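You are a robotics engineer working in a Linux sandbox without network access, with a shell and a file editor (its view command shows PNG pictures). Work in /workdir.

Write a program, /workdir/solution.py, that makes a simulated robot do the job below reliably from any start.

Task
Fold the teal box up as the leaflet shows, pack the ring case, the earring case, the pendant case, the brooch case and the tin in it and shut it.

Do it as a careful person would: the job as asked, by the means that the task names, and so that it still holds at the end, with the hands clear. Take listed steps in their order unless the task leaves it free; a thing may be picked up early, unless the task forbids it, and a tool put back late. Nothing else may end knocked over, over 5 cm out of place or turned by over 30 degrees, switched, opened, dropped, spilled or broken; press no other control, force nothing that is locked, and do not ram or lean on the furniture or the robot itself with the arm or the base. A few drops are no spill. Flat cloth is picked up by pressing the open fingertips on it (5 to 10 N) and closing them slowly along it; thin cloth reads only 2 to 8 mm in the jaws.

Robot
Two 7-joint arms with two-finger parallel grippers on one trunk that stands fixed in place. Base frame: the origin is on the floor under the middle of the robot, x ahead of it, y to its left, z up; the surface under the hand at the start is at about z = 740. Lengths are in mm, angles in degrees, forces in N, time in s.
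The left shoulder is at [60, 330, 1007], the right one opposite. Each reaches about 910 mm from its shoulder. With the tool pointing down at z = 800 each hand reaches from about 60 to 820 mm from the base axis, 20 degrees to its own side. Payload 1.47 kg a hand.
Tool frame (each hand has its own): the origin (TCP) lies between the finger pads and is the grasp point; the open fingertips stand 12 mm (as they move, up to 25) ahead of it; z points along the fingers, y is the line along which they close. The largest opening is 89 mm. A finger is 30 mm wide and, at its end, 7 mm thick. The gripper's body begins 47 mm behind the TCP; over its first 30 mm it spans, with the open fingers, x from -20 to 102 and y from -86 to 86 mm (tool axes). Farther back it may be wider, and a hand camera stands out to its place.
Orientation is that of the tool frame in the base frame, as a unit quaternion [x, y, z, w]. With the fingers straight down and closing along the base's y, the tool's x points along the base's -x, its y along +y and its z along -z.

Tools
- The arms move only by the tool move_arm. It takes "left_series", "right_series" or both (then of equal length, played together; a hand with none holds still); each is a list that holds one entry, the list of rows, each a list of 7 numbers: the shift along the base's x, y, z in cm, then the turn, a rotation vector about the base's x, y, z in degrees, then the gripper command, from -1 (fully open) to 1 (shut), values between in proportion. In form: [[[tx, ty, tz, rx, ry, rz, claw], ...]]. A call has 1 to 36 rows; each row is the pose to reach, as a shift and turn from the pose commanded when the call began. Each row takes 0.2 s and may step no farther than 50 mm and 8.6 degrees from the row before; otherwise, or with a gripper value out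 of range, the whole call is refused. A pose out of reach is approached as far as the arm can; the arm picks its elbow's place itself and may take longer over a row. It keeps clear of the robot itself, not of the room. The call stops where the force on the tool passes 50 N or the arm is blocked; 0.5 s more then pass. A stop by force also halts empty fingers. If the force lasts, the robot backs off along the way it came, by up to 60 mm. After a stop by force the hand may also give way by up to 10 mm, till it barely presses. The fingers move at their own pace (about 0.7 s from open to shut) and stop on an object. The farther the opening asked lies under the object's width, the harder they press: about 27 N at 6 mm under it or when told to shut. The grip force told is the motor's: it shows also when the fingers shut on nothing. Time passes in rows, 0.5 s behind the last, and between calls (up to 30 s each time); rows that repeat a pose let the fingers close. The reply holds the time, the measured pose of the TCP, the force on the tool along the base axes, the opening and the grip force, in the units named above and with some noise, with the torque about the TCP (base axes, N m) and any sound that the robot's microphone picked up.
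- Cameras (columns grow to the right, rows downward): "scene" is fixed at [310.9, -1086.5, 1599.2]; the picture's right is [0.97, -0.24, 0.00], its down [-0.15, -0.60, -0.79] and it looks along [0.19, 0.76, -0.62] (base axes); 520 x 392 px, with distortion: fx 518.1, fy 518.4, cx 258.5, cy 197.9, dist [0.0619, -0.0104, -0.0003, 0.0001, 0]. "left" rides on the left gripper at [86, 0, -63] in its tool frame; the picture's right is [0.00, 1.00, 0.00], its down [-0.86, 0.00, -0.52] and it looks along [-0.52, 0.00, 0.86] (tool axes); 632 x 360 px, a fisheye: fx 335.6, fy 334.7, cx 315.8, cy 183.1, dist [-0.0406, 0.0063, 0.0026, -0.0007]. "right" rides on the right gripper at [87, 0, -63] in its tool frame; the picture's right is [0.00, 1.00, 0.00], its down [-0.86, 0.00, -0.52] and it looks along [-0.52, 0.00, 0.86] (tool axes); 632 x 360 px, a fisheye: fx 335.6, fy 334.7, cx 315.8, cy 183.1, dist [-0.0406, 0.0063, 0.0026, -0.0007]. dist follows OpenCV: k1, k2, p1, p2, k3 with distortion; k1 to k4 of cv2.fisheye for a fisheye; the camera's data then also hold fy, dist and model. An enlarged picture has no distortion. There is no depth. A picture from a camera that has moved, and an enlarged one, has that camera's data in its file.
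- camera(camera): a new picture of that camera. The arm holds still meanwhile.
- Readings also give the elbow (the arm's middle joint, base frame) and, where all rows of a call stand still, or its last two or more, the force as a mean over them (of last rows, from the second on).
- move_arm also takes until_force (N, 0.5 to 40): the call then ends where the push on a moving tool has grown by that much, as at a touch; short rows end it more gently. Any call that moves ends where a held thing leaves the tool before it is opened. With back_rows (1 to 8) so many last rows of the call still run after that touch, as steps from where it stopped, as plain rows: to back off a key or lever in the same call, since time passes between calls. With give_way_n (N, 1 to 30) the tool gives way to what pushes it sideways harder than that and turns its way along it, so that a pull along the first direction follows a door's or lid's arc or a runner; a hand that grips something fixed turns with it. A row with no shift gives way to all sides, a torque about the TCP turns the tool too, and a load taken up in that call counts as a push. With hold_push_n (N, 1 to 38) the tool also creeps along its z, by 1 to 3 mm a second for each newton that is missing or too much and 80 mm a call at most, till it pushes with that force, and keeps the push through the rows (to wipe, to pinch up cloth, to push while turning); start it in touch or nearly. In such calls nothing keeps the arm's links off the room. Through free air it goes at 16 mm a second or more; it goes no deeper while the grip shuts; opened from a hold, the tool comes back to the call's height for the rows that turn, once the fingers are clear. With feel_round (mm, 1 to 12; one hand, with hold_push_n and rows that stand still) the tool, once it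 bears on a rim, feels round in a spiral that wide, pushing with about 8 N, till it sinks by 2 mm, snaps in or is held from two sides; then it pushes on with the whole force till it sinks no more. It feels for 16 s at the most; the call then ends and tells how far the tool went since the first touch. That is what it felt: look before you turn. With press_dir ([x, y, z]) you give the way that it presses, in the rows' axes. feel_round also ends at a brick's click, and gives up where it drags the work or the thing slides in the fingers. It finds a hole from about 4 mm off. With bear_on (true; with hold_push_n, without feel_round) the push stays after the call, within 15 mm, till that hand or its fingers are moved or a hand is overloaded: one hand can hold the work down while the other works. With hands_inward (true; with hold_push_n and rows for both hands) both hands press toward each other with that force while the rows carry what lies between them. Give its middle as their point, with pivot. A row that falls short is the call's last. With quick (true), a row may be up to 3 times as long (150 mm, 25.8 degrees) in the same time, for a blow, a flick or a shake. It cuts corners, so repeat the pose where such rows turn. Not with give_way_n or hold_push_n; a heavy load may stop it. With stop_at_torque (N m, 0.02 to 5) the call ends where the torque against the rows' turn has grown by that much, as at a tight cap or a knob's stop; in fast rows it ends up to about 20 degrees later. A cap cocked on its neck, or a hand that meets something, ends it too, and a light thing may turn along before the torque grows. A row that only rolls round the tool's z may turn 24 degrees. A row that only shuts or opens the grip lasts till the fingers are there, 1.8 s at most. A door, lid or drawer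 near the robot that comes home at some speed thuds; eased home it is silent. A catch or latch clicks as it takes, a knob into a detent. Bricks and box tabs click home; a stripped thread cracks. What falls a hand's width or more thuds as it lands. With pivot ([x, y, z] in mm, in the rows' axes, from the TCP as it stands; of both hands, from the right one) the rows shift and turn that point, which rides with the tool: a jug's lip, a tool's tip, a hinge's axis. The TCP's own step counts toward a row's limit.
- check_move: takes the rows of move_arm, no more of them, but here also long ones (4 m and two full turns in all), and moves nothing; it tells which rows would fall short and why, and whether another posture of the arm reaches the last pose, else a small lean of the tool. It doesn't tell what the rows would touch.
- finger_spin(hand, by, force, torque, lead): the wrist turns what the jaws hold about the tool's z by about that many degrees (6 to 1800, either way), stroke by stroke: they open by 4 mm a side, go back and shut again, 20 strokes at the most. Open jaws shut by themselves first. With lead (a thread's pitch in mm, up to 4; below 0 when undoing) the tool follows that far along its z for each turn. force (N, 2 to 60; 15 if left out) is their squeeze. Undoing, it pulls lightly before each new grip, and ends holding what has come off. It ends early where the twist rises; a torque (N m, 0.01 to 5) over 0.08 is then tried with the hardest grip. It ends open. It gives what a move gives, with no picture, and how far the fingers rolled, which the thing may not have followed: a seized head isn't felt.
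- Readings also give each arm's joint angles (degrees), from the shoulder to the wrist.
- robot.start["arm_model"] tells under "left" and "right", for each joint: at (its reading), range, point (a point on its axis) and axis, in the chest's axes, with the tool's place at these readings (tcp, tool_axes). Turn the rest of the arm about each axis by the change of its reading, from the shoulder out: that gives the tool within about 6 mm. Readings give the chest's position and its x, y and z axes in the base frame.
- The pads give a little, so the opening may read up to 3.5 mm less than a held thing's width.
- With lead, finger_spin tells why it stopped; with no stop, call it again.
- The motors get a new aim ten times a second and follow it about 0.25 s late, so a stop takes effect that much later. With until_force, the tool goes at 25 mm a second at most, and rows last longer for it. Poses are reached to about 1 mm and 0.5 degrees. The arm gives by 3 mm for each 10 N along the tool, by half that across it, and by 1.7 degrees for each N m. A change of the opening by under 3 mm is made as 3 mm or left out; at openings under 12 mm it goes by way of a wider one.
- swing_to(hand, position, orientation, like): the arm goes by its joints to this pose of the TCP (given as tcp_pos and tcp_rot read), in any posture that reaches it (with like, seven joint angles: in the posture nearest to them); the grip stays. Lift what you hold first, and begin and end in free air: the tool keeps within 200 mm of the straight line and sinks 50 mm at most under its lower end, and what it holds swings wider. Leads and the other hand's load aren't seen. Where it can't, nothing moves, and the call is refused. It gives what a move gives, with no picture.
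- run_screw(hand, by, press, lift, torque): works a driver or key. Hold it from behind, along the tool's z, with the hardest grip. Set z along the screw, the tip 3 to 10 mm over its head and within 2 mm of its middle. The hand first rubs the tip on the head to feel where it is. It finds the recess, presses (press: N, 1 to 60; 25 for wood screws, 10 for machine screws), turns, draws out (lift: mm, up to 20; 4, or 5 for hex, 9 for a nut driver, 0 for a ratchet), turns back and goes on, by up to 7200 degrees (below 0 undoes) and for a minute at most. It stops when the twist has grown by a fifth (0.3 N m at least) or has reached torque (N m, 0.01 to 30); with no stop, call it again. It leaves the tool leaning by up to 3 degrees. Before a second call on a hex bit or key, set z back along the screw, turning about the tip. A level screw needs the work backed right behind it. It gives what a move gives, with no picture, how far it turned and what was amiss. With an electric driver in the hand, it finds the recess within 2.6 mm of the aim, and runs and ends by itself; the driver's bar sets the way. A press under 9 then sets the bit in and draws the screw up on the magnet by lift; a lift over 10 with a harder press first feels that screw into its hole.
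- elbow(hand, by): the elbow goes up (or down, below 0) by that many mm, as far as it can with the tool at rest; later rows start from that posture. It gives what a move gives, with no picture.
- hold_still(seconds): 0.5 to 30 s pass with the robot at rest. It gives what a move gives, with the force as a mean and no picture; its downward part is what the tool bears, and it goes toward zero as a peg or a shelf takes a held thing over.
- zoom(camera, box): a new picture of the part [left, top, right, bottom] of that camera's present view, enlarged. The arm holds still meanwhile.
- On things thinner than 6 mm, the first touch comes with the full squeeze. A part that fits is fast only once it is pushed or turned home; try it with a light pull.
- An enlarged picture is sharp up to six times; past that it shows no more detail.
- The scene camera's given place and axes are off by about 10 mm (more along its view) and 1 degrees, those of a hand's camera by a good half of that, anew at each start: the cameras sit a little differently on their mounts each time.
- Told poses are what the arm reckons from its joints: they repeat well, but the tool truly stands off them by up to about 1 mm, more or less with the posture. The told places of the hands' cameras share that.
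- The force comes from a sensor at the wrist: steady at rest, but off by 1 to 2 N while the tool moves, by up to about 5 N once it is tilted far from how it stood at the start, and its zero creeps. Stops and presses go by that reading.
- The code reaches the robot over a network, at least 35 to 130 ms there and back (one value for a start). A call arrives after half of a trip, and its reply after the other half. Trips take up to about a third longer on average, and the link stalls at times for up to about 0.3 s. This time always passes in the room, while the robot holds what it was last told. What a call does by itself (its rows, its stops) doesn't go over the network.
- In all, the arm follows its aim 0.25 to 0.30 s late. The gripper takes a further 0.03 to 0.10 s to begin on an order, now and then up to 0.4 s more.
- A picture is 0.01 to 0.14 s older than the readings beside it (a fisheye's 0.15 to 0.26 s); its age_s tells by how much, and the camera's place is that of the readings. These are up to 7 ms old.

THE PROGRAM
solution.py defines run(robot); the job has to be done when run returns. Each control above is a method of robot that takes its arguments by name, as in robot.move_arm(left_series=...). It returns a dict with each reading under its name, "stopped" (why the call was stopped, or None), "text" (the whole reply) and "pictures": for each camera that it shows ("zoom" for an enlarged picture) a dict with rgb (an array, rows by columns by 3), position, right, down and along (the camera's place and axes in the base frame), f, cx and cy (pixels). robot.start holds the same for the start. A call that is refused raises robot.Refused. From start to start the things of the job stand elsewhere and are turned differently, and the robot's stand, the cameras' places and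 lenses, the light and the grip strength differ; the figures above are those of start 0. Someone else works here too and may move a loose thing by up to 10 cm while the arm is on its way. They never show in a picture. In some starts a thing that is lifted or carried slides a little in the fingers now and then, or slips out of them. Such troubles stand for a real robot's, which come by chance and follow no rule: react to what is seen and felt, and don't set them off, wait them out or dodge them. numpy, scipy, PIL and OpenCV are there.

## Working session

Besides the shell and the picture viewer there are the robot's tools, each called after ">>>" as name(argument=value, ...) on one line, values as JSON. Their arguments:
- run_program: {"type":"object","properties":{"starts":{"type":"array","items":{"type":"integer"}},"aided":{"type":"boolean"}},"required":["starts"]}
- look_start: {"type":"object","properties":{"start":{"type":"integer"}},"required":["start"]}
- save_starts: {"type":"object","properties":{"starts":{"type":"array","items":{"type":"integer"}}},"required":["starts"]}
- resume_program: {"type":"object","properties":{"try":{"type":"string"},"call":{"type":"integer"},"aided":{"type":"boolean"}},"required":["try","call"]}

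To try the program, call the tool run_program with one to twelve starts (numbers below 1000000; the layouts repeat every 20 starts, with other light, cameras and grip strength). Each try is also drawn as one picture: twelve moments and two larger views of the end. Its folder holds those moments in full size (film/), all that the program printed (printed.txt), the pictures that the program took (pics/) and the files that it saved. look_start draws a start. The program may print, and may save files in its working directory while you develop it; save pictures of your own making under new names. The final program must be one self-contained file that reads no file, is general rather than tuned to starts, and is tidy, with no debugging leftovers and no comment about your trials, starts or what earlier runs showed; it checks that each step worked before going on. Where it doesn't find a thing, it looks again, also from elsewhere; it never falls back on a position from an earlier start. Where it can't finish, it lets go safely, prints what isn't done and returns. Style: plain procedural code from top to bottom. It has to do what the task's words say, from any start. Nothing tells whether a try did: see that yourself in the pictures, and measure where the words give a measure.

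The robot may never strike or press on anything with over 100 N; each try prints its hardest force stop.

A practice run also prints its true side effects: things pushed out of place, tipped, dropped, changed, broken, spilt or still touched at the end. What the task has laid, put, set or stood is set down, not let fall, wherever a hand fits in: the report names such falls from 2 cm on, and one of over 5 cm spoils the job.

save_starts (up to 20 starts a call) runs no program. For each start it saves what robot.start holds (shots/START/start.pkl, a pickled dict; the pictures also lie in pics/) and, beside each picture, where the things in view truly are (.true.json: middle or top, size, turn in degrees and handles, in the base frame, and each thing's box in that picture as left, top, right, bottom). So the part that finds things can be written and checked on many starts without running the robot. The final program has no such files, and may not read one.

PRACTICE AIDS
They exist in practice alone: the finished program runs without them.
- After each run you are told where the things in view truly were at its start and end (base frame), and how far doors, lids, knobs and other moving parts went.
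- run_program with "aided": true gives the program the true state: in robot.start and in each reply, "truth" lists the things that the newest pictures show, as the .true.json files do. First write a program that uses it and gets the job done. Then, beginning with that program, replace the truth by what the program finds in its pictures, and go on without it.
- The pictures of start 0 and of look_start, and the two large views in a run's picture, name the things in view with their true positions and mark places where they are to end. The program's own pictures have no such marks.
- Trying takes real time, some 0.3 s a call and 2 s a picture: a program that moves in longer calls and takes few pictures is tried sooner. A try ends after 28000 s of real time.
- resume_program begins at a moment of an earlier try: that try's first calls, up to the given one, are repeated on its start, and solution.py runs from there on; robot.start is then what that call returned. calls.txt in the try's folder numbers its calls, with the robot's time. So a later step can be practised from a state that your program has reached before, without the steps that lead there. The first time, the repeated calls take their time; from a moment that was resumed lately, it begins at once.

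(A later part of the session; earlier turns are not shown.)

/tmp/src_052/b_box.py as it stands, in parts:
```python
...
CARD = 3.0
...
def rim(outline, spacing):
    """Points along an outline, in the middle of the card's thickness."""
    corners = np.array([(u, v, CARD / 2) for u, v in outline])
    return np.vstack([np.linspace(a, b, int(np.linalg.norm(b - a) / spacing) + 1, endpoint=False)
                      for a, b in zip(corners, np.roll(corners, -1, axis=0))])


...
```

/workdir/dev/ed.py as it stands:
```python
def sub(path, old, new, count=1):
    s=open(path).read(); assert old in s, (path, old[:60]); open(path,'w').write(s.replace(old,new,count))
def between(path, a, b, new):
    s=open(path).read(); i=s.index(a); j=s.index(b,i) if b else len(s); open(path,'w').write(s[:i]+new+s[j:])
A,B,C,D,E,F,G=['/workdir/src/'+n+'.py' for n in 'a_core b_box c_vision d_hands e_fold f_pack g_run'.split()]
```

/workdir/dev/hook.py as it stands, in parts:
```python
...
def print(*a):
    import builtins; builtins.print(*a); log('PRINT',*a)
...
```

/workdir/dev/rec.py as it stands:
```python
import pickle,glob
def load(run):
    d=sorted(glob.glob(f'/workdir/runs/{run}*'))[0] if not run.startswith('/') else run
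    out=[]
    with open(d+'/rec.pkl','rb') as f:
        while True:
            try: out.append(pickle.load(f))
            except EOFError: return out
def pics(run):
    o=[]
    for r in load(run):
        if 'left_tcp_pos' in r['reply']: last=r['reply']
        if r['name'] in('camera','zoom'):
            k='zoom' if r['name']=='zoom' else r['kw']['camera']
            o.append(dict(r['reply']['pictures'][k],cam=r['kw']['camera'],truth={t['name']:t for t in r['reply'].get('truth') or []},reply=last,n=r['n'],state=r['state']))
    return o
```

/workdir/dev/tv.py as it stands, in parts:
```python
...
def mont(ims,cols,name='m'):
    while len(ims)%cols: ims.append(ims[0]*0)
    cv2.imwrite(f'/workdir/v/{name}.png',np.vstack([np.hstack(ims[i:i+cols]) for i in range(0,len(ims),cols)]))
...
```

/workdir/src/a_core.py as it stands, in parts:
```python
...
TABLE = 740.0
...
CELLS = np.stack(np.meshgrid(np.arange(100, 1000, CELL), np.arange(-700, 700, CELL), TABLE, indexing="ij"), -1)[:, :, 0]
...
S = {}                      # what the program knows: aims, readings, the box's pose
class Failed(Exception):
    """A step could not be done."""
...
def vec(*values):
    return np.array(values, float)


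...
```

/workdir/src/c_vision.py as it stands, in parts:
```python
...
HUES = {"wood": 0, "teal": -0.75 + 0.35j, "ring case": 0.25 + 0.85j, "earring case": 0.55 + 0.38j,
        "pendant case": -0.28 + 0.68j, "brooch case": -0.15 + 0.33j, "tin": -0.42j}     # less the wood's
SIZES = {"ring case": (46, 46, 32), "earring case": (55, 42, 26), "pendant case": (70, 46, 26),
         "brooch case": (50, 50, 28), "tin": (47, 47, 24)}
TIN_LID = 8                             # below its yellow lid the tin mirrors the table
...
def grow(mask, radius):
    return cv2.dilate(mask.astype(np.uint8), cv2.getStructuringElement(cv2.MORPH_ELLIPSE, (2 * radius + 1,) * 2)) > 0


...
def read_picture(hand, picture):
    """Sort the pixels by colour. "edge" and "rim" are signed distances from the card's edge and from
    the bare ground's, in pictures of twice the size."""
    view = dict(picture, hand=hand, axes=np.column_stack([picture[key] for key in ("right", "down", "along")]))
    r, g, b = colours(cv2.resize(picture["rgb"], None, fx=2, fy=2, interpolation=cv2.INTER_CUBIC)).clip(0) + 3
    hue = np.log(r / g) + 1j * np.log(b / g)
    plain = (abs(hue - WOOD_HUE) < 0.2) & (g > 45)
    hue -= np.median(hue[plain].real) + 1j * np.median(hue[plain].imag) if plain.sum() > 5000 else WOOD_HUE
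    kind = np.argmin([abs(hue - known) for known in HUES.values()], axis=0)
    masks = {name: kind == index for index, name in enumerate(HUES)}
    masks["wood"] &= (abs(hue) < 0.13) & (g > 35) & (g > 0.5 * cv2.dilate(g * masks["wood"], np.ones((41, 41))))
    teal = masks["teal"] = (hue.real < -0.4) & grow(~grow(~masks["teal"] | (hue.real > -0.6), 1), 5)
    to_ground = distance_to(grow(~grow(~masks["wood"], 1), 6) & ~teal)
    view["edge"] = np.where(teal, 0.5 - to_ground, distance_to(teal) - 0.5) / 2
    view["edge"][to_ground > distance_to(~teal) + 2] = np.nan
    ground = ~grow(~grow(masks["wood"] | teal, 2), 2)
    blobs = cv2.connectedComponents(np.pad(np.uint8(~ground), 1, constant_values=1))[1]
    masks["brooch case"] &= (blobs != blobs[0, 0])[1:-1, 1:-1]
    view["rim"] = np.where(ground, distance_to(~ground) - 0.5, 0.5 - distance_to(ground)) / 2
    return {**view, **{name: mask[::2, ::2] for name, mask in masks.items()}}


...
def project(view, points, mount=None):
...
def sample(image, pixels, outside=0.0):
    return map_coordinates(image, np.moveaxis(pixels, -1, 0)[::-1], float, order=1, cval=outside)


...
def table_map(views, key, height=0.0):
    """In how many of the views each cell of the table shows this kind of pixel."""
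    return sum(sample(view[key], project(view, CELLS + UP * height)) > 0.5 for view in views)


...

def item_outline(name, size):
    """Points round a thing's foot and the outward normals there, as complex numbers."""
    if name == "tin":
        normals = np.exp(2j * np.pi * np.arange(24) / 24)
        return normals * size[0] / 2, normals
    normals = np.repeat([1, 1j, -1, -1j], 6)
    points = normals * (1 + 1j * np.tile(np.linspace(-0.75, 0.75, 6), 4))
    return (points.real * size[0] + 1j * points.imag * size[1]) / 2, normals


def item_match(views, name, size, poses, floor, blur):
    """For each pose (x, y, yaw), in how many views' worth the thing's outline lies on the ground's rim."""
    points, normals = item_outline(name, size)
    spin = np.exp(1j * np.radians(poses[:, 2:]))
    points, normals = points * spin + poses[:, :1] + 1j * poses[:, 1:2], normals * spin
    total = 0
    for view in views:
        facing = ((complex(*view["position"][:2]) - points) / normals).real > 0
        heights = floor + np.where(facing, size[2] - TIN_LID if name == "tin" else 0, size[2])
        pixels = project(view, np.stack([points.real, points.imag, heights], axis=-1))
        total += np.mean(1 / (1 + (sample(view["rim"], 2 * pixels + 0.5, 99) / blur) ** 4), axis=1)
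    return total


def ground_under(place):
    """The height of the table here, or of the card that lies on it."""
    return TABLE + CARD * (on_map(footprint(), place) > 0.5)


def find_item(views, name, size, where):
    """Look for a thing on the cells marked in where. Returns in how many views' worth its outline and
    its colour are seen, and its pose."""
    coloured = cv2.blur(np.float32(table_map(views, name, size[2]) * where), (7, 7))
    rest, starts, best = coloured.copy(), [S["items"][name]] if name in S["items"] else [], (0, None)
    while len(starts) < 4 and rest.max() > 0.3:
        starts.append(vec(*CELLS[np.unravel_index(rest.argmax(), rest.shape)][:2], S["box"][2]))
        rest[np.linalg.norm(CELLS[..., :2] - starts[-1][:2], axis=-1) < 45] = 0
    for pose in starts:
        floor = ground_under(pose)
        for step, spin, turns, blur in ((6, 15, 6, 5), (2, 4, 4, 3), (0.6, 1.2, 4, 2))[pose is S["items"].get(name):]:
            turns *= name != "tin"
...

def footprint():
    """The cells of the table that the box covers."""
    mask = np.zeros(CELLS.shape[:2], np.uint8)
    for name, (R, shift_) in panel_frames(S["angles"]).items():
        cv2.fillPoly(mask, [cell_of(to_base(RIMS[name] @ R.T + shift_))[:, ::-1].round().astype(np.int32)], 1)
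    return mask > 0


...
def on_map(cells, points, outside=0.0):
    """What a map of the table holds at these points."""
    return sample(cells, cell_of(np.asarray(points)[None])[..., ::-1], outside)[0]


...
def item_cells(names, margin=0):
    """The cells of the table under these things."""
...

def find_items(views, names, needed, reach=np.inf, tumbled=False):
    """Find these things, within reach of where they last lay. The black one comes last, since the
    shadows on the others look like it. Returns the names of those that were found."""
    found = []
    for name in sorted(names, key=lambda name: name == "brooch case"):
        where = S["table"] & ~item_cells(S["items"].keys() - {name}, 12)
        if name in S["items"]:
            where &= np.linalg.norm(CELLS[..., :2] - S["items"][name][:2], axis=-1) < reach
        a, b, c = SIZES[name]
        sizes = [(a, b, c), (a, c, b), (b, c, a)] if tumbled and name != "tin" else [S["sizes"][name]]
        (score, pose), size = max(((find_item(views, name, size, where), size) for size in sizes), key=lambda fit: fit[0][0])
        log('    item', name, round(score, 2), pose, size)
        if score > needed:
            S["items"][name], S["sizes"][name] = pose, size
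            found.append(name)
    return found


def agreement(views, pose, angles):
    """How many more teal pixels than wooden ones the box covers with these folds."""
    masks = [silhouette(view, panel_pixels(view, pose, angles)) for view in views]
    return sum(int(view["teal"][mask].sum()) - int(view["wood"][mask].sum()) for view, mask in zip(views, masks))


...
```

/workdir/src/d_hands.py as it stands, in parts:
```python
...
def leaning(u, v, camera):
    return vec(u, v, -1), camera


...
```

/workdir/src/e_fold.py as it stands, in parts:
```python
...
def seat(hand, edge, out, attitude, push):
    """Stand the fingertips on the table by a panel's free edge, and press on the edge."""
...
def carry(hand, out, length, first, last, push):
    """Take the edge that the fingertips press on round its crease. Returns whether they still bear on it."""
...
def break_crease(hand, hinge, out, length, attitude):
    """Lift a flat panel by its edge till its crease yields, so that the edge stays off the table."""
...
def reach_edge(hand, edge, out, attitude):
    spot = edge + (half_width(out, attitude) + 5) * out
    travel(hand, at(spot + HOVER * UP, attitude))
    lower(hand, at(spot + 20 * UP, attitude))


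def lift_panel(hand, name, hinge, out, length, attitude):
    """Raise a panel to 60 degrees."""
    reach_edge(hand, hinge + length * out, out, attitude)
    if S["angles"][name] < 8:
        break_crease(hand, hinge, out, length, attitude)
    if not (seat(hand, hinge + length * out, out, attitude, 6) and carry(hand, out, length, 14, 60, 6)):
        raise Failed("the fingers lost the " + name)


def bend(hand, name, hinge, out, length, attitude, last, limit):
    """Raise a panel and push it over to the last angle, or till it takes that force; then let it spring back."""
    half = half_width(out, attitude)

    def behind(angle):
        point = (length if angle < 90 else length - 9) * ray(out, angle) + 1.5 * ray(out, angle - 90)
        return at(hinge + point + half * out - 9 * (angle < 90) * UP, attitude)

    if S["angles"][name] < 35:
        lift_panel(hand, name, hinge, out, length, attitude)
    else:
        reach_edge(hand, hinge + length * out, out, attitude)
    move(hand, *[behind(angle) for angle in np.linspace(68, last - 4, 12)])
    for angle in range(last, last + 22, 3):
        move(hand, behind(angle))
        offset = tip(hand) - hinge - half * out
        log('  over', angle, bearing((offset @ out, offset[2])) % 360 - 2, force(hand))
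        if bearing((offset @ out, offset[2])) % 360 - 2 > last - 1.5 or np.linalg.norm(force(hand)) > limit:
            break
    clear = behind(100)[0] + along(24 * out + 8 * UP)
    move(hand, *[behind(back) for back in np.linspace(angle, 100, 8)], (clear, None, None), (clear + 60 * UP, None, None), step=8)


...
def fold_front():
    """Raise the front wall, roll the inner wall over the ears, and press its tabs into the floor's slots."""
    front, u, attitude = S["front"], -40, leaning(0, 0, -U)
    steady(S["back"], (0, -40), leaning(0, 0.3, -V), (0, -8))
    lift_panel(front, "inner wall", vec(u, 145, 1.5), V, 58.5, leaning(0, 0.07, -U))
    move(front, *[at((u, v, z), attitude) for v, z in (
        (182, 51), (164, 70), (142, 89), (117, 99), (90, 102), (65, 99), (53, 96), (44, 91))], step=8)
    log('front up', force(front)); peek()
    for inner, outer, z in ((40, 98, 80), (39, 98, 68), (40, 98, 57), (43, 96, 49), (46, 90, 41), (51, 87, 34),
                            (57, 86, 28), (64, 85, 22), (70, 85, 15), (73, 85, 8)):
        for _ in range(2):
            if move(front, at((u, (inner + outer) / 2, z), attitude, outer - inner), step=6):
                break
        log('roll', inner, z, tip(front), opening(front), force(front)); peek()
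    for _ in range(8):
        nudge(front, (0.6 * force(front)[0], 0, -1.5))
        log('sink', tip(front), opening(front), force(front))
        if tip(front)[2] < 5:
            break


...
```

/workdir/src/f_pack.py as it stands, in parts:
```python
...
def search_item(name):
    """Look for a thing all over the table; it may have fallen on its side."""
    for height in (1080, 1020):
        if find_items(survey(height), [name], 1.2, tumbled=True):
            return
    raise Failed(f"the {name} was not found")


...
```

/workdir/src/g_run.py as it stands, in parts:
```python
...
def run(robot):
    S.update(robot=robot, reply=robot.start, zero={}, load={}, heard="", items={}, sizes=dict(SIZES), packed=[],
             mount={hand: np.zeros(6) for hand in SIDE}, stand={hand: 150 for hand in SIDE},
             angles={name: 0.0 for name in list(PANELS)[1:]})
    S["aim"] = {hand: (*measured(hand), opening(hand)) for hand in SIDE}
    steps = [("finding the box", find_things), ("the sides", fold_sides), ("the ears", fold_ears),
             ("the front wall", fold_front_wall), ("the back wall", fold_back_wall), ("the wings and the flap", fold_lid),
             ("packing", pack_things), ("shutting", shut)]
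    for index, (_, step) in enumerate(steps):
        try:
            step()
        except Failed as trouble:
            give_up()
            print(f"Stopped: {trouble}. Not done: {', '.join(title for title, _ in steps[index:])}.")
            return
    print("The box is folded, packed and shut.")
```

```bash
cd /workdir && cp -r src /tmp/src_056 && python3 - <<'E'
exec(open('dev/ed.py').read())
between(E,'def lift_panel(','def bend(','''def lift_panel(hand, name, hinge, out, length, attitude, first=14, push=6):
    """Raise a panel to 60 degrees, from the first angle, at which it rests once its crease has yielded."""
    for attempt in range(3):
        reach_edge(hand, hinge + length * out, out, attitude)
        if attempt or S["angles"][name] < 8:
            break_crease(hand, hinge, out, length, attitude)
        if seat(hand, hinge + length * out, out, attitude, push) and carry(hand, out, length, first, 60, push):
            return
    raise Failed("the fingers lost the " + name)


''')
sub(E,'''lift_panel(front, "inner wall", vec(u, 145, 1.5), V, 58.5, leaning(0, 0.07, -U))''','''lift_panel(front, "inner wall", vec(u, 143.5, 1.5), V, 60, leaning(0, 0.07, -U), first=8, push=13)''')
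# ways to lie
sub(C,'''    masks["brooch case"] &= (blobs != blobs[0, 0])[1:-1, 1:-1]
''','''    masks["brooch case"] &= (blobs != blobs[0, 0])[1:-1, 1:-1]
    masks["bare tin"] = masks["tin"] | masks["brooch case"] & (g > 70)
''')
between(C,'def item_outline(','def footprint(','''def item_outline(name, size):
    """Points round a thing's foot and the outward normals there, as complex numbers."""
    if name == "tin" and size == SIZES[name]:
        normals = np.exp(2j * np.pi * np.arange(24) / 24)
        return normals * size[0] / 2, normals
    normals = np.repeat([1, 1j, -1, -1j], 6)
    points = normals * (1 + 1j * np.tile(np.linspace(-0.75, 0.75, 6), 4))
    return (points.real * size[0] + 1j * points.imag * size[1]) / 2, normals


def item_match(views, name, size, colour, poses, floor, blur):
    """For each pose (x, y, yaw), in how many views' worth the thing's outline lies on the ground's rim."""
    points, normals = item_outline(name, size)
    spin = np.exp(1j * np.radians(poses[:, 2:]))
    points, normals = points * spin + poses[:, :1] + 1j * poses[:, 1:2], normals * spin
    total = 0
    for view in views:
        facing = ((complex(*view["position"][:2]) - points) / normals).real > 0
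        heights = floor + np.where(facing, size[2] - TIN_LID if colour == "tin" else 0, size[2])
        pixels = project(view, np.stack([points.real, points.imag, heights], axis=-1))
        total += np.mean(1 / (1 + (sample(view["rim"], 2 * pixels + 0.5, 99) / blur) ** 4), axis=1)
    return total


def ground_under(place):
    """The height of the table here, or of the card that lies on it."""
    return TABLE + CARD * (on_map(footprint(), place) > 0.5)


def find_item(views, name, size, colour, where):
    """Look for a thing on the cells marked in where. Returns in how many views' worth its outline and
    its colour are seen, and its pose."""
    coloured = cv2.blur(np.float32(table_map(views, colour, size[2]) * where), (7, 7))
    rest, starts, best = coloured.copy(), [S["items"][name]] if name in S["items"] else [], (0, None)
    while len(starts) < 4 and rest.max() > 0.3:
        starts.append(vec(*CELLS[np.unravel_index(rest.argmax(), rest.shape)][:2], S["box"][2]))
        rest[np.linalg.norm(CELLS[..., :2] - starts[-1][:2], axis=-1) < 45] = 0
    for pose in starts:
        floor = ground_under(pose)
        for step, spin, turns, blur in ((6, 15, 6, 5), (2, 4, 4, 3), (0.6, 1.2, 4, 2))[pose is S["items"].get(name):]:
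            turns *= (name, size) != ("tin", SIZES["tin"])
            poses = pose + np.mgrid[-4:5, -4:5, -turns:turns + 1].reshape(3, -1).T * (step, step, spin)
            match = item_match(views, name, size, colour, poses, floor, blur)
            pose = poses[match.argmax()]
        score = min(match.max(), 2.5 * on_map(coloured, pose))
        if score > best[0]:
            best = score, pose
    return best


''')
between(C,'def find_items(','def agreement(','''def ways_to_lie(name):
    """The sizes that a thing may have after a fall, each with the colour that it then shows."""
    a, b, c = SIZES[name]
    if name == "tin":
        return [((a, b, c), "tin"), ((a, b, c), "bare tin"), ((a, c, b), "bare tin")]
    return [(size, name) for size in ((a, b, c), (a, c, b), (b, c, a))]


def find_items(views, names, needed, reach=np.inf, fallen=False):
    """Find these things, within reach of where they last lay. The black one comes last, since the
    shadows on the others look like it. Returns the names of those that were found."""
    found = []
    for name in sorted(names, key=lambda name: name == "brooch case"):
        where = S["table"] & ~item_cells(S["items"].keys() - {name}, 12)
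        if name in S["items"]:
            where &= np.linalg.norm(CELLS[..., :2] - S["items"][name][:2], axis=-1) < reach
            where &= grow(~S["clutter"], 3) if "clutter" in S else True
        ways = ways_to_lie(name) if fallen else [(S["sizes"][name], S["colours"][name])]
        (score, pose), way = max(((find_item(views, name, *way, where), way) for way in ways), key=lambda fit: fit[0][0])
        log('    item', name, round(score, 2), pose, way)
        if score > needed:
            S["items"][name], (S["sizes"][name], S["colours"][name]) = pose, way
            found.append(name)
    return found


''')
sub(F,'''1.2, tumbled=True)''','''1.2, fallen=True)''')
sub(G,'''sizes=dict(SIZES), packed=[],''','''sizes=dict(SIZES), packed=[],
             colours={name: name for name in SIZES},''')
E
cat > /tmp/t18.py <<'E'
exec(open('/workdir/dev/tv.py').read())
import builtins
def log(*a): print(*a)
S.update(pickle.load(open('/workdir/runs/056_start21/state633.pkl','rb'))); S['colours']={n:n for n in SIZES}
P=[p for p in pics('056_start21') if 641<p['n']<672]
print(P[0]['truth'].get('tin') or P[1]['truth'].get('tin'))
Vs=[read_picture(p['cam'],p) for p in P]
S['box']=P[2]['state']['box']; S['angles']=P[2]['state']['angles']
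for vs in (Vs[:2],Vs[2:4],Vs[4:]):
    S['items']['tin']=vec(443,141,0)
    where=S['table']&~item_cells(S['items'].keys()-{'tin'},12)&grow(~S['clutter'],3)
    for w in ways_to_lie('tin'): print(len(vs),w,find_item(vs,'tin',*w,where))
def show(v):
    im=np.ascontiguousarray(v['rgb'][:,:,::-1]); m=im.copy(); m[v['bare tin']]=(0,0,255); return [im,m]
mont(sum([show(Vs[i]) for i in (1,3,5,9)],[]),2)
E
python3 /tmp/t18.py
```

```text
{'name': 'tin', 'centre': [338.0, 103.0, 755.0], 'size': [47.0, 47.0, 24.0], 'yaw': -166.0, 'tilt': 180, 'foot_top_z': [743.0, 767.0]}
2 ((47, 47, 24), 'tin') (0, None)
2 ((47, 47, 24), 'bare tin') (0, None)
2 ((47, 24, 47), 'bare tin') (0, None)
2 ((47, 47, 24), 'tin') (0, None)
2 ((47, 47, 24), 'bare tin') (0, None)
2 ((47, 24, 47), 'bare tin') (0, None)
8 ((47, 47, 24), 'tin') (np.float64(1.60412067803047), array([ 469.8, -657.4,   -7.7]))
8 ((47, 47, 24), 'bare tin') (np.float64(5.1999282531217785), array([338. , 104.6,  -7.7]))
8 ((47, 24, 47), 'bare tin') (np.float64(3.513332301637536), array([338.6, 116.6, -51.5]))
```

View /workdir/v/m.png

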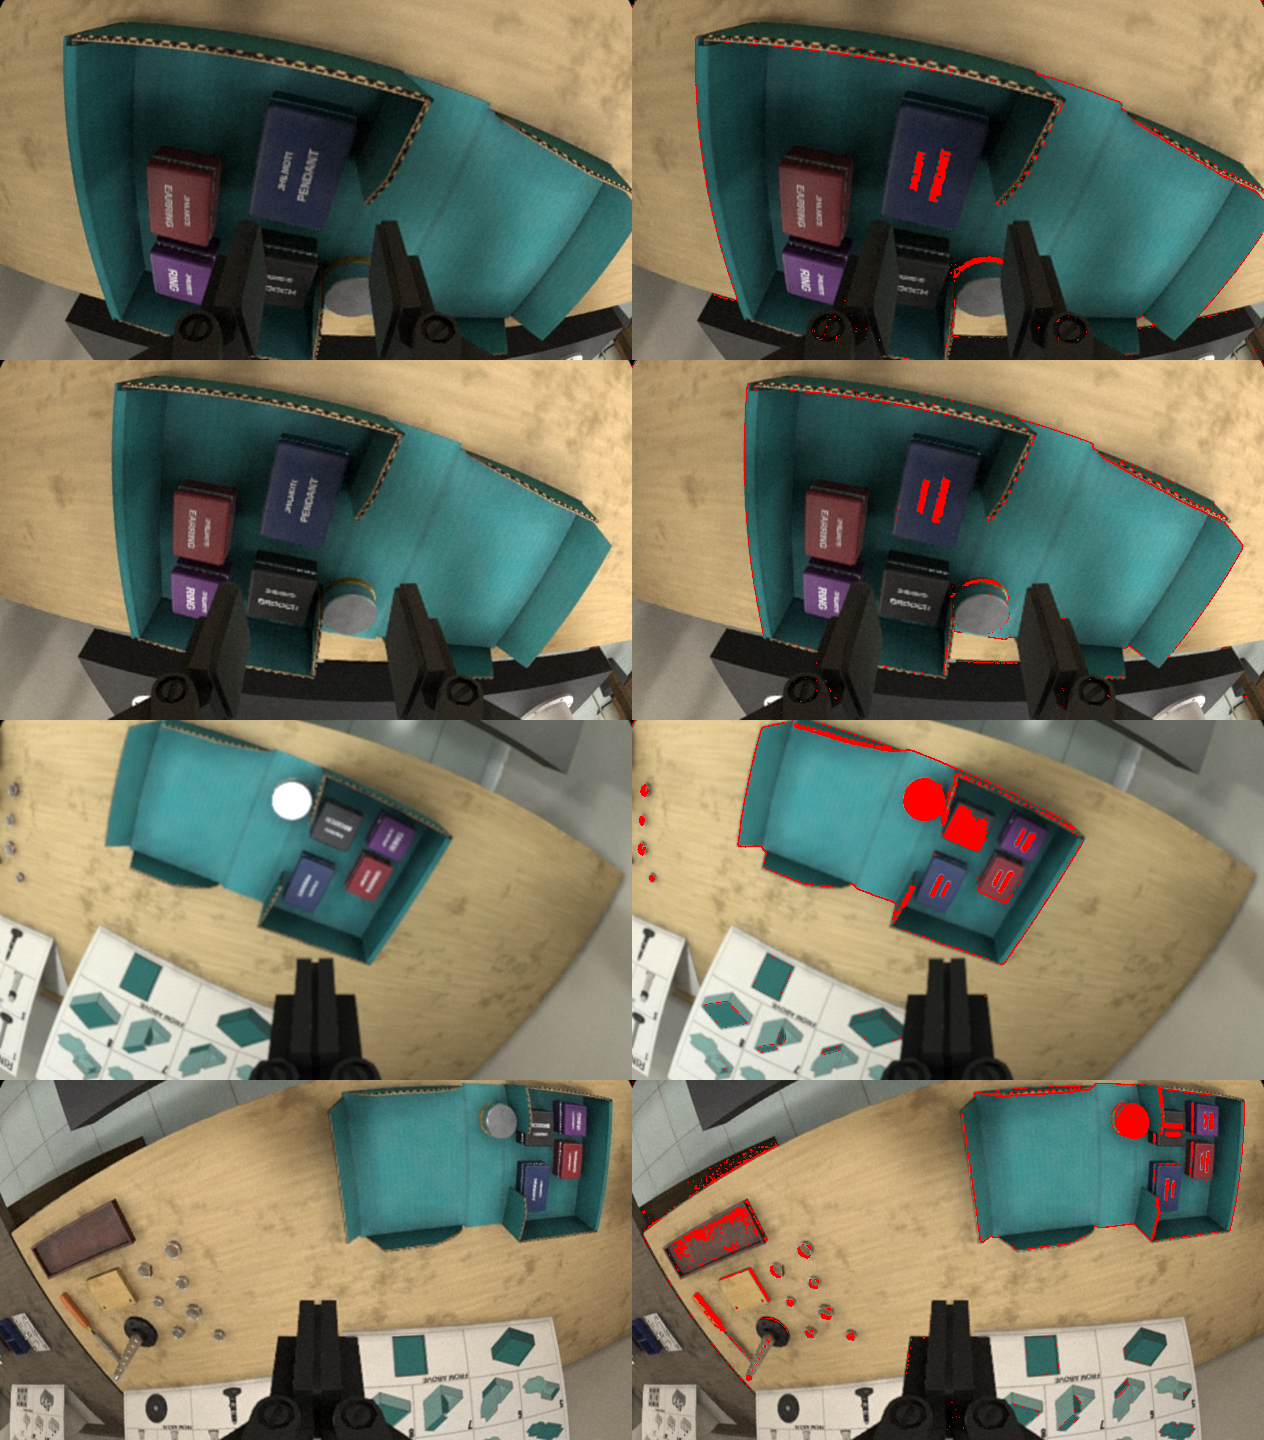

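```bash
cd /workdir && python3 - <<'E'
exec(open('dev/ed.py').read())
sub(C,'''    masks["brooch case"] &= (blobs != blobs[0, 0])[1:-1, 1:-1]
    masks["bare tin"] = masks["tin"] | masks["brooch case"] & (g > 70)
''','''    masks["bare tin"] = masks["tin"] | masks["brooch case"] & (g > 70)
    masks["brooch case"] &= (blobs != blobs[0, 0])[1:-1, 1:-1]
''')
E
python3 /tmp/t18.py && dev/B
```

```text
{'name': 'tin', 'centre': [338.0, 103.0, 755.0], 'size': [47.0, 47.0, 24.0], 'yaw': -166.0, 'tilt': 180, 'foot_top_z': [743.0, 767.0]}
2 ((47, 47, 24), 'tin') (0, None)
2 ((47, 47, 24), 'bare tin') (np.float64(0.10714285634458035), array([290. , 459.2,  -7.7]))
2 ((47, 24, 47), 'bare tin') (np.float64(0.5356082031615923), array([311.2, 370.4, -43.3]))
2 ((47, 47, 24), 'tin') (0, None)
2 ((47, 47, 24), 'bare tin') (0, None)
2 ((47, 24, 47), 'bare tin') (np.float64(0.5107099831045581), array([302. , 352. , -97.5]))
8 ((47, 47, 24), 'tin') (np.float64(1.60412067803047), array([ 469.8, -657.4,   -7.7]))
8 ((47, 47, 24), 'bare tin') (np.float64(5.1999282531217785), array([338. , 104.6,  -7.7]))
8 ((47, 24, 47), 'bare tin') (np.float64(3.513332301637536), array([338.6, 116.6, -51.5]))
```

```bash
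cd /workdir && cat >> /tmp/t18.py <<'E'
v=Vs[3]; px=project(v,vec(338,103,767)); print(px, v['rgb'][int(px[1]),int(px[0])], [k for k in (*HUES,'bare tin') if v[k][int(px[1]),int(px[0])]])
print(on_map(where,vec(338,103,0)),on_map(S['table'],vec(338,103,0)),on_map(S['clutter'],vec(338,103,0)))
print(item_match([v],'tin',(47,47,24),'bare tin',vec([338,103,0]),743,2))
E
python3 /tmp/t18.py | tail -3
```

```text
[350.41 255.69] [113 110 109] ['bare tin']
1.0 1.0 0.0
[0.81]
```

```bash
cd /workdir && python3 - <<'E'
exec(open('dev/ed.py').read())
sub(C,'''    rest, starts, best = coloured.copy(), [S["items"][name]] if name in S["items"] else [], (0, None)
    while len(starts) < 4 and rest.max() > 0.3:''','''    rest = coloured - cv2.blur(coloured, (21, 21))
    starts, best = [S["items"][name]] if name in S["items"] else [], (0, None)
    while len(starts) < 4 and rest.max() > 0.22:''')
E
python3 /tmp/t18.py | head -10; cat /tmp/t14.py
```

```text
{'name': 'tin', 'centre': [338.0, 103.0, 755.0], 'size': [47.0, 47.0, 24.0], 'yaw': -166.0, 'tilt': 180, 'foot_top_z': [743.0, 767.0]}
2 ((47, 47, 24), 'tin') (0, None)
2 ((47, 47, 24), 'bare tin') (np.float64(0.10714285634458035), array([290. , 459.2,  -7.7]))
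2 ((47, 24, 47), 'bare tin') (np.float64(0.5356082031615923), array([311.2, 370.4, -43.3]))
2 ((47, 47, 24), 'tin') (0, None)
2 ((47, 47, 24), 'bare tin') (0, None)
2 ((47, 24, 47), 'bare tin') (np.float64(0.5107099831045581), array([302. , 352. , -97.5]))
8 ((47, 47, 24), 'tin') (np.float64(1.604515783727335), array([ 470.2, -657.2,   -7.7]))
8 ((47, 47, 24), 'bare tin') (np.float64(5.1999282531217785), array([338. , 104.6,  -7.7]))
8 ((47, 24, 47), 'bare tin') (np.float64(3.513332301637536), array([338.6, 116.6, -51.5]))
exec(open('/workdir/dev/tv.py').read())
LG=[]
def log(*a): LG.append(a)
ims=[]
for s in map(int,sys.argv[1:]):
    Vs,T=survey(s); S.update(items={},sizes=dict(SIZES)); map_table(Vs)
    im=np.zeros((*CELLS.shape[:2],3),np.uint8); im[S['table']]=(120,160,200); im[footprint()]=(160,160,0); im[S['clutter']]=(0,0,255); im[item_cells(S['items'])]=(255,0,0)
    for n,t in T.items():
        if not n.startswith('teal') and 'centre' in t:
            c=cell_of(vec(*t['centre'])); cv2.circle(im,(int(c[1]),int(c[0])),2,(0,255,0),-1)
    im=np.ascontiguousarray(im[::-1,::-1][20:200]); cv2.putText(im,str(s),(5,170),0,.6,(255,255,255),1); ims.append(im)
    print(s,{n[:3]:float(np.linalg.norm(S["items"][n][:2]-T[n]["centre"][:2]).round(1)) for n in S["items"]},[float(a[2]) for a in LG[-5:]])
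mont(ims,4)
```

```bash
cd /workdir && cat >> /tmp/t18.py <<'E'
c=cv2.blur(np.float32(table_map(Vs[2:4],'bare tin',24)*where),(7,7)); r=c-cv2.blur(c,(21,21))
print(on_map(c,vec(338,103,0)),on_map(r,vec(338,103,0)))
for i in range(8):
    p=CELLS[np.unravel_index(r.argmax(),r.shape)]; print(p,r.max(),on_map(c,p)); r[np.linalg.norm(CELLS[...,:2]-p[:2],axis=-1)<45]=0
E
python3 /tmp/t18.py | tail -9
```

```text
1.0 0.7181729674339294
[256. 544. 740.] 1.1616457 1.6530612707138062
[256. 400. 740.] 1.1094913 1.5306122303009033
[256. 496. 740.] 1.0563654 1.5714285373687744
[256. 448. 740.] 0.8733398 1.3469387292861938
[332. 108. 740.] 0.71979266 1.0
[ 260. -372.  740.] 0.70845485 1.0
[ 676. -192.  740.] 0.6736082 0.9795918464660645
[ 632. -124.  740.] 0.6605581 1.0
```

```bash
cd /workdir && sed -i 's/while len(starts) < 4 and rest.max() > 0.22/while len(starts) < 8 and rest.max() > 0.22/' src/c_vision.py && python3 /tmp/t18.py | head -10 && sed -i 's/S.update(items={},sizes=dict(SIZES))/S.pop("clutter",0); S.update(items={},sizes=dict(SIZES),colours={n:n for n in SIZES})/' /tmp/t14.py && (time python3 /tmp/t14.py 0 1 2 3 4 5 6 7 8 9 > /tmp/o1 & python3 /tmp/t14.py 10 11 12 13 14 15 16 17 18 19 > /tmp/o2; wait; cat /tmp/o1 /tmp/o2)
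```

```text
{'name': 'tin', 'centre': [338.0, 103.0, 755.0], 'size': [47.0, 47.0, 24.0], 'yaw': -166.0, 'tilt': 180, 'foot_top_z': [743.0, 767.0]}
2 ((47, 47, 24), 'tin') (0, None)
2 ((47, 47, 24), 'bare tin') (np.float64(0.5956268804290007), array([307.4, 105.4,  -7.7]))
2 ((47, 24, 47), 'bare tin') (np.float64(0.5356082031615923), array([311.2, 370.4, -43.3]))
2 ((47, 47, 24), 'tin') (0, None)
2 ((47, 47, 24), 'bare tin') (np.float64(0.8964225845247055), array([337.4, 104. ,  -7.7]))
2 ((47, 24, 47), 'bare tin') (np.float64(0.5107099831045581), array([302. , 352. , -97.5]))
8 ((47, 47, 24), 'tin') (np.float64(1.604515783727335), array([ 470.2, -657.2,   -7.7]))
8 ((47, 47, 24), 'bare tin') (np.float64(5.1999282531217785), array([338. , 104.6,  -7.7]))
8 ((47, 24, 47), 'bare tin') (np.float64(3.513332301637536), array([338.6, 116.6, -51.5]))
0 {'rin': 0.0, 'ear': 1.6, 'pen': 1.2, 'tin': 1.3, 'bro': 1.1} [4.83, 3.59, 3.9, 5.03, 3.55]
1 {'rin': 1.3, 'ear': 1.9, 'pen': 2.3, 'tin': 2.4, 'bro': 1.5} [3.73, 4.39, 3.27, 5.39, 4.69]
2 {'rin': 1.9, 'ear': 1.4, 'pen': 3.2, 'tin': 2.7, 'bro': 3.6} [4.89, 4.94, 4.3, 3.16, 2.73]
3 {'rin': 2.3, 'ear': 1.5, 'pen': 1.2, 'tin': 1.9, 'bro': 1.3} [5.32, 6.06, 4.05, 4.64, 4.42]
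4 {'rin': 2.6, 'ear': 2.4, 'pen': 3.2, 'tin': 3.0, 'bro': 3.6} [4.28, 5.86, 5.44, 3.51, 3.76]
5 {'rin': 0.7, 'ear': 0.2, 'pen': 2.5, 'tin': 1.6, 'bro': 2.0} [5.27, 5.69, 3.91, 3.15, 3.26]
6 {'rin': 0.4, 'ear': 1.9, 'pen': 1.7, 'tin': 1.8, 'bro': 2.4} [5.18, 3.61, 3.94, 4.37, 4.84]
7 {'rin': 2.4, 'ear': 1.2, 'pen': 3.0, 'tin': 2.4, 'bro': 2.7} [3.6, 5.29, 4.71, 3.71, 5.33]
8 {'rin': 1.0, 'ear': 2.3, 'pen': 0.4, 'tin': 1.6, 'bro': 1.4} [5.49, 4.66, 4.17, 5.12, 5.22]
9 {'rin': 2.6, 'ear': 2.2, 'pen': 2.6, 'tin': 1.9, 'bro': 1.5} [3.91, 5.6, 4.3, 5.13, 6.17]
10 {'rin': 0.4, 'ear': 1.0, 'pen': 1.9, 'tin': 0.6, 'bro': 0.7} [4.98, 5.22, 4.81, 4.07, 4.2]
11 {'rin': 4.7, 'ear': 3.9, 'pen': 4.8, 'tin': 2.2, 'bro': 4.0} [3.91, 4.25, 4.88, 5.65, 5.6]
12 {'rin': 1.2, 'ear': 2.7, 'pen': 0.3, 'tin': 0.6, 'bro': 0.7} [4.9, 2.81, 5.16, 5.2, 5.38]
13 {'rin': 3.1, 'ear': 3.9, 'pen': 2.4, 'tin': 1.2, 'bro': 1.7} [3.96, 5.73, 4.98, 4.21, 3.89]
14 {'rin': 3.1, 'ear': 1.5, 'pen': 2.6, 'tin': 1.7, 'bro': 1.6} [3.6, 3.47, 3.47, 3.9, 5.4]
15 {'rin': 0.7, 'ear': 1.0, 'pen': 1.7, 'tin': 2.2, 'bro': 1.0} [5.3, 5.78, 4.44, 2.53, 4.21]
16 {'rin': 0.6, 'ear': 0.7, 'pen': 0.6, 'tin': 1.1, 'bro': 1.5} [4.5, 4.52, 3.81, 5.36, 5.91]
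17 {'rin': 1.7, 'ear': 0.8, 'pen': 2.5, 'tin': 1.2, 'bro': 1.2} [4.28, 3.23, 3.81, 3.66, 5.41]
18 {'rin': 1.5, 'ear': 3.3, 'pen': 2.1, 'tin': 2.3, 'bro': 2.8} [5.57, 3.97, 4.09, 4.75, 3.96]
19 {'rin': 1.2, 'ear': 0.8, 'pen': 1.3, 'tin': 1.5, 'bro': 1.3} [4.04, 5.27, 4.48, 5.33, 4.33]
real	0m15.429s
user	0m14.884s
sys	0m0.490s
```

```bash
cd /workdir && dev/B
```

```text
(no output)
```

>>> run_program(starts=[32,37,33,34], aided=true)

```text
start 32: the program ran to its end; ended at 1409 s after 864 calls; force stops 0; side effects: none; picture: runs/057_start32/film.png
truly, at the start (base frame, mm): teal box middle [579.0, -55.0, 741.0], turned 6.0 degrees; ring case middle [535.0, 372.0, 756.0], turned 177.0 degrees; teal box inside top [579.0, -54.0, 743.0], turned 6.0 degrees; earring case middle [696.0, 507.0, 753.0], turned 13.0 degrees; pendant case middle [427.0, 357.0, 753.0], turned 87.0 degrees; brooch case middle [435.0, -238.0, 754.0], turned -26.0 degrees; tin middle [536.0, -343.0, 752.0], turned -148.0 degrees; teal box left side middle [449.0, -69.0, 741.0], turned to 0.0 degrees (shut 90.0, open 0.0); teal box left front ear middle [461.0, -176.0, 741.0], turned to -0.0 degrees (shut 90.0, open 0.0); teal box front wall middle [591.0, -165.0, 741.0], turned to -0.0 degrees (shut 90.0, open 0.0); teal box left back ear middle [438.0, 38.0, 741.0], turned to 0.0 degrees (shut 90.0, open 0.0); teal box wall top middle [594.0, -198.0, 741.0], turned to -0.0 degrees (shut 90.0, open 0.0); teal box inner wall middle [598.0, -229.0, 741.0], turned to -0.0 degrees (shut 90.0, open 0.0); teal box back wall middle [567.0, 55.0, 741.0], turned to -0.0 degrees (shut 90.0, open 0.0); teal box left lid wing middle [437.0, 150.0, 741.0], turned to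 0.0 degrees (shut 90.0, open 0.0); teal box right side middle [709.0, -41.0, 741.0], turned to 0.0 degrees (shut 90.0, open 0.0)
truly, at the end (base frame, mm): teal box wall top middle [523.0, -121.0, 800.0], turned to 88.4 degrees (shut 90.0, open 0.0); teal box front wall middle [522.0, -124.0, 771.0], turned to 89.5 degrees (shut 90.0, open 0.0); teal box back wall middle [549.0, 38.0, 771.0], turned to 87.9 degrees (shut 90.0, open 0.0); teal box inner wall middle [523.0, -117.0, 771.0], turned to 90.9 degrees (shut 90.0, open 0.0); teal box lid flap middle [524.0, -113.0, 773.0], turned to 86.9 degrees (shut 90.0, open 0.0); teal box lid middle [537.0, -36.0, 798.0], turned to 92.9 degrees (shut 90.0, open 0.0); teal box left lid wing middle [442.0, -24.0, 776.0], turned to 93.9 degrees (shut 90.0, open 0.0); teal box right lid wing middle [630.0, -55.0, 776.0], turned to 95.0 degrees (shut 90.0, open 0.0); teal box left side middle [435.0, -27.0, 771.0], turned to 89.4 degrees (shut 90.0, open 0.0); teal box right side middle [636.0, -60.0, 771.0], turned to 89.4 degrees (shut 90.0, open 0.0); filigree ring middle [500.0, -425.0, 745.0], turned -3.0 degrees; plain band middle [557.0, -440.0, 745.0], turned -162.0 degrees; filigree ring middle [615.0, -450.0, 745.0], turned -70.0 degrees; leaflet middle [883.0, 62.0, 873.0], turned -86.0 degrees; filigree ring middle [673.0, -430.0, 745.0], turned -95.0 degrees; rough signet middle [517.0, -495.0, 745.0], turned 64.0 degrees
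truly, parts that move: teal box left side turns from 90 (shut) to 0 (open) degrees: 0 at the start, 0 to 146.2 on the way, 89.4 at the end; teal box left front ear turns from 90 (shut) to 0 (open) degrees: -0 at the start, -26.5 to 147.3 on the way, 89.6 at the end; teal box front wall turns from 90 (shut) to 0 (open) degrees: -0 at the start, -0 to 90.5 on the way, 89.5 at the end; teal box left back ear turns from 90 (shut) to 0 (open) degrees: 0 at the start, -26.5 to 172 on the way, 90.2 at the end; teal box wall top turns from 90 (shut) to 0 (open) degrees: -0 at the start, -0.1 to 90.1 on the way, 88.4 at the end; teal box inner wall turns from 90 (shut) to 0 (open) degrees: -0 at the start, -0 to 121.2 on the way, 90.9 at the end; teal box back wall turns from 90 (shut) to 0 (open) degrees: -0 at the start, -0 to 90.7 on the way, 87.9 at the end; teal box left lid wing turns from 90 (shut) to 0 (open) degrees: 0 at the start, 0 to 167.8 on the way, 93.9 at the end
The box is folded, packed and shut.

start 37: the program ran to its end; ended at 1268 s after 775 calls; force stops 0; side effects: none; picture: runs/057_start37/film.png
truly, at the start (base frame, mm): teal box middle [562.0, -4.0, 741.0], turned 9.0 degrees; ring case middle [654.0, 409.0, 756.0], turned -147.0 degrees; teal box inside top [561.0, -2.0, 743.0], turned 9.0 degrees; earring case middle [428.0, 422.0, 753.0], turned 85.0 degrees; pendant case middle [804.0, 328.0, 753.0], turned -77.0 degrees; brooch case middle [424.0, -283.0, 754.0], turned -139.0 degrees; tin middle [567.0, -428.0, 752.0], turned 141.0 degrees; teal box left front ear middle [450.0, -131.0, 741.0], turned to -0.0 degrees (shut 90.0, open 0.0); teal box left side middle [433.0, -25.0, 741.0], turned to 0.0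 degrees (shut 90.0, open 0.0); teal box wall top middle [585.0, -145.0, 741.0], turned to -0.0 degrees (shut 90.0, open 0.0); teal box front wall middle [580.0, -113.0, 741.0], turned to -0.0 degrees (shut 90.0, open 0.0); teal box inner wall middle [590.0, -177.0, 741.0], turned to -0.0 degrees (shut 90.0, open 0.0); teal box left back ear middle [415.0, 81.0, 741.0], turned to 0.0 degrees (shut 90.0, open 0.0); teal box right front ear middle [708.0, -89.0, 741.0], turned to -0.0 degrees (shut 90.0, open 0.0); teal box back wall middle [544.0, 105.0, 741.0], turned to -0.0 degrees (shut 90.0, open 0.0); filigree ring middle [500.0, -475.0, 745.0], turned -3.0 degrees
truly, at the end (base frame, mm): teal box wall top middle [541.0, -106.0, 800.0], turned to 87.8 degrees (shut 90.0, open 0.0); teal box front wall middle [542.0, -109.0, 771.0], turned to 89.5 degrees (shut 90.0, open 0.0); teal box back wall middle [524.0, 54.0, 771.0], turned to 87.9 degrees (shut 90.0, open 0.0); teal box inner wall middle [541.0, -102.0, 771.0], turned to 91.5 degrees (shut 90.0, open 0.0); teal box lid flap middle [540.0, -98.0, 773.0], turned to 86.9 degrees (shut 90.0, open 0.0); teal box lid middle [532.0, -21.0, 798.0], turned to 93.0 degrees (shut 90.0, open 0.0); teal box left lid wing middle [437.0, -34.0, 776.0], turned to 91.0 degrees (shut 90.0, open 0.0); teal box right lid wing middle [628.0, -14.0, 776.0], turned to 92.7 degrees (shut 90.0, open 0.0); teal box left side middle [432.0, -39.0, 771.0], turned to 89.4 degrees (shut 90.0, open 0.0); teal box right side middle [634.0, -17.0, 771.0], turned to 89.4 degrees (shut 90.0, open 0.0); filigree ring middle [500.0, -475.0, 745.0], turned -3.0 degrees; leaflet middle [862.0, 43.0, 873.0], turned -93.0 degrees
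truly, parts that move: teal box left front ear turns from 90 (shut) to 0 (open) degrees: -0 at the start, -26.6 to 147.3 on the way, 89.6 at the end; teal box left side turns from 90 (shut) to 0 (open) degrees: 0 at the start, 0 to 146.3 on the way, 89.4 at the end; teal box wall top turns from 90 (shut) to 0 (open) degrees: -0 at the start, -0.1 to 89.3 on the way, 87.8 at the end; teal box front wall turns from 90 (shut) to 0 (open) degrees: -0 at the start, -0 to 90.5 on the way, 89.5 at the end; teal box inner wall turns from 90 (shut) to 0 (open) degrees: -0 at the start, -0 to 121.5 on the way, 91.5 at the end; teal box left back ear turns from 90 (shut) to 0 (open) degrees: 0 at the start, -26.6 to 172 on the way, 89.6 at the end; teal box right front ear turns from 90 (shut) to 0 (open) degrees: -0 at the start, -25.6 to 148.5 on the way, 89.6 at the end; teal box back wall turns from 90 (shut) to 0 (open) degrees: -0 at the start, -0.1 to 90.7 on the way, 87.9 at the end
The box is folded, packed and shut.

start 33: the program ran to its end; ended at 1376 s after 864 calls; force stops 0; side effects: none; picture: runs/057_start33/film.png
truly, at the start (base frame, mm): teal box middle [612.0, 1.0, 741.0], turned 158.0 degrees; ring case middle [657.0, 426.0, 756.0], turned 0.0 degrees; teal box inside top [611.0, -1.0, 743.0], turned 158.0 degrees; earring case middle [644.0, 281.0, 753.0], turned -44.0 degrees; pendant case middle [502.0, 246.0, 753.0], turned -34.0 degrees; brooch case middle [772.0, -283.0, 754.0], turned -109.0 degrees; tin middle [482.0, -394.0, 752.0], turned 123.0 degrees; teal box right lid wing middle [419.0, -158.0, 741.0], turned to 0.0 degrees (shut 90.0, open 0.0); teal box right back ear middle [450.0, -50.0, 741.0],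 turned to 0.0 degrees (shut 90.0, open 0.0); teal box lid middle [531.0, -200.0, 741.0], turned to 0.0 degrees (shut 90.0, open 0.0); teal box right front ear middle [531.0, 149.0, 741.0], turned to -0.0 degrees (shut 90.0, open 0.0); teal box back wall middle [570.0, -102.0, 741.0], turned to -0.0 degrees (shut 90.0, open 0.0); teal box lid flap middle [493.0, -293.0, 741.0], turned to 0.0 degrees (shut 90.0, open 0.0); teal box right side middle [490.0, 50.0, 741.0], turned to 0.0 degrees (shut 90.0, open 0.0); teal box left lid wing middle [640.0, -248.0, 741.0], turned to 0.0 degrees (shut 90.0, open 0.0); teal box inner wall middle [677.0, 163.0, 741.0], turned to -0.0 degrees (shut 90.0, open 0.0)
truly, at the end (base frame, mm): teal box wall top middle [510.0, 102.0, 800.0], turned to 87.7 degrees (shut 90.0, open 0.0); teal box front wall middle [510.0, 105.0, 771.0], turned to 89.5 degrees (shut 90.0, open 0.0); teal box back wall middle [544.0, -56.0, 771.0], turned to 87.9 degrees (shut 90.0, open 0.0); teal box inner wall middle [511.0, 98.0, 771.0], turned to 91.6 degrees (shut 90.0, open 0.0); teal box lid flap middle [512.0, 93.0, 773.0], turned to 86.9 degrees (shut 90.0, open 0.0); teal box lid middle [528.0, 18.0, 798.0], turned to 93.0 degrees (shut 90.0, open 0.0); teal box left lid wing middle [621.0, 41.0, 776.0], turned to 92.4 degrees (shut 90.0, open 0.0); teal box right side middle [427.0, 4.0, 771.0], turned to 89.4 degrees (shut 90.0, open 0.0); teal box left side middle [626.0, 46.0, 771.0], turned to 89.4 degrees (shut 90.0, open 0.0); leaflet middle [900.0, 29.0, 873.0], turned -99.0 degrees; filigree ring middle [550.0, -525.0, 745.0], turned -3.0 degrees
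truly, parts that move: teal box right lid wing turns from 90 (shut) to 0 (open) degrees: 0 at the start, 0 to 167.9 on the way, 93.7 at the end; teal box right back ear turns from 90 (shut) to 0 (open) degrees: 0 at the start, -27.9 to 171.6 on the way, 89.6 at the end; teal box lid turns from 90 (shut) to 0 (open) degrees: 0 at the start, -1.1 to 93 on the way, 93 at the end; teal box right front ear turns from 90 (shut) to 0 (open) degrees: -0 at the start, -27.9 to 146.7 on the way, 89.6 at the end; teal box back wall turns from 90 (shut) to 0 (open) degrees: -0 at the start, -0 to 90.6 on the way, 87.9 at the end; teal box lid flap turns from 90 (shut) to 0 (open) degrees: 0 at the start, -9.4 to 119.8 on the way, 86.9 at the end; teal box right side turns from 90 (shut) to 0 (open) degrees: 0 at the start, 0 to 147.2 on the way, 89.4 at the end; teal box left lid wing turns from 90 (shut) to 0 (open) degrees: 0 at the start, 0 to 167.7 on the way, 92.4 at the end
near side: a panel could not be lifted off the table
The box is folded, packed and shut.

start 34: the program ran to its end; ended at 546 s after 363 calls; force stops 0; side effects: none; picture: runs/057_start34/film.png
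truly, at the start (base frame, mm): teal box middle [625.0, 97.0, 741.0], turned 171.0 degrees; ring case middle [735.0, 397.0, 756.0], turned -9.0 degrees; teal box inside top [625.0, 95.0, 743.0], turned 171.0 degrees; earring case middle [521.0, 460.0, 753.0], turned -72.0 degrees; pendant case middle [821.0, 387.0, 753.0], turned -166.0 degrees; brooch case middle [638.0, -311.0, 754.0], turned 177.0 degrees; tin middle [731.0, -310.0, 752.0], turned 22.0 degrees; teal box right lid wing middle [472.0, -101.0, 741.0], turned to 0.0 degrees (shut 90.0, open 0.0); teal box lid middle [590.0, -117.0, 741.0], turned to 0.0 degrees (shut 90.0, open 0.0); teal box right back ear middle [479.0, 12.0, 741.0], turned to 0.0 degrees (shut 90.0, open 0.0); teal box back wall middle [607.0, -12.0, 741.0], turned to -0.0 degrees (shut 90.0, open 0.0); teal box lid flap middle [574.0, -216.0, 741.0], turned to 0.0 degrees (shut 90.0, open 0.0); teal box right front ear middle [514.0, 224.0, 741.0], turned to -0.0 degrees (shut 90.0, open 0.0); teal box right side middle [496.0, 118.0, 741.0], turned to 0.0 degrees (shut 90.0, open 0.0); teal box left lid wing middle [708.0, -139.0, 741.0], turned to 0.0 degrees (shut 90.0, open 0.0); teal box left back ear middle [737.0, -30.0, 741.0], turned to 0.0 degrees (shut 90.0, open 0.0)
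truly, at the end (base frame, mm): teal box middle [577.0, 143.0, 742.0], turned 175.0 degrees; ring case middle [735.0, 397.0, 756.0], turned -9.0 degrees; teal box inside top [577.0, 141.0, 743.0], turned 175.0 degrees; earring case middle [521.0, 460.0, 753.0], turned -72.0 degrees; pendant case middle [821.0, 387.0, 753.0], turned -166.0 degrees; brooch case middle [638.0, -311.0, 754.0], turned 177.0 degrees; tin middle [731.0, -310.0, 752.0], turned 22.0 degrees; teal box inner wall middle [585.0, 233.0, 801.0], turned to 72.1 degrees (shut 90.0, open 0.0); teal box wall top middle [588.0, 260.0, 790.0], turned to 40.9 degrees (shut 90.0, open 0.0); teal box front wall middle [586.0, 242.0, 764.0], turned to 51.2 degrees (shut 90.0, open 0.0); teal box right front ear middle [509.0, 231.0, 773.0], turned to 82.6 degrees (shut 90.0, open 0.0); teal box left back ear middle [645.0, 51.0, 773.0], turned to 76.8 degrees (shut 90.0, open 0.0); teal box right back ear middle [494.0, 65.0, 773.0], turned to 77.1 degrees (shut 90.0, open 0.0); teal box left front ear middle [659.0, 217.0, 773.0], turned to 83.3 degrees (shut 90.0, open 0.0); teal box back wall middle [567.0, 33.0, 742.0], turned to 0.0 degrees (shut 90.0, open 0.0); teal box left side middle [681.0, 134.0, 771.0], turned to 85.0 degrees (shut 90.0, open 0.0)
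truly, parts that move: teal box right lid wing turns from 90 (shut) to 0 (open) degrees: 0 at the start, 0 to 0 on the way, 0 at the end; teal box lid turns from 90 (shut) to 0 (open) degrees: 0 at the start, 0 to 0 on the way, -0 at the end; teal box right back ear turns from 90 (shut) to 0 (open) degrees: 0 at the start, -27.1 to 149.1 on the way, 77.1 at the end; teal box back wall turns from 90 (shut) to 0 (open) degrees: -0 at the start, -0 to 0.1 on the way, 0 at the end; teal box lid flap turns from 90 (shut) to 0 (open) degrees: 0 at the start, 0 to 0 on the way, -0 at the end; teal box right front ear turns from 90 (shut) to 0 (open) degrees: -0 at the start, -27.1 to 149 on the way, 82.6 at the end; teal box right side turns from 90 (shut) to 0 (open) degrees: 0 at the start, 0 to 146.4 on the way, 84.2 at the end; teal box left lid wing turns from 90 (shut) to 0 (open) degrees: 0 at the start, 0 to 0 on the way, 0 at the end
Stopped: the inner wall's tabs did not click into the floor. Not done: the front wall, the back wall, the wings and the flap, packing, shutting.
```

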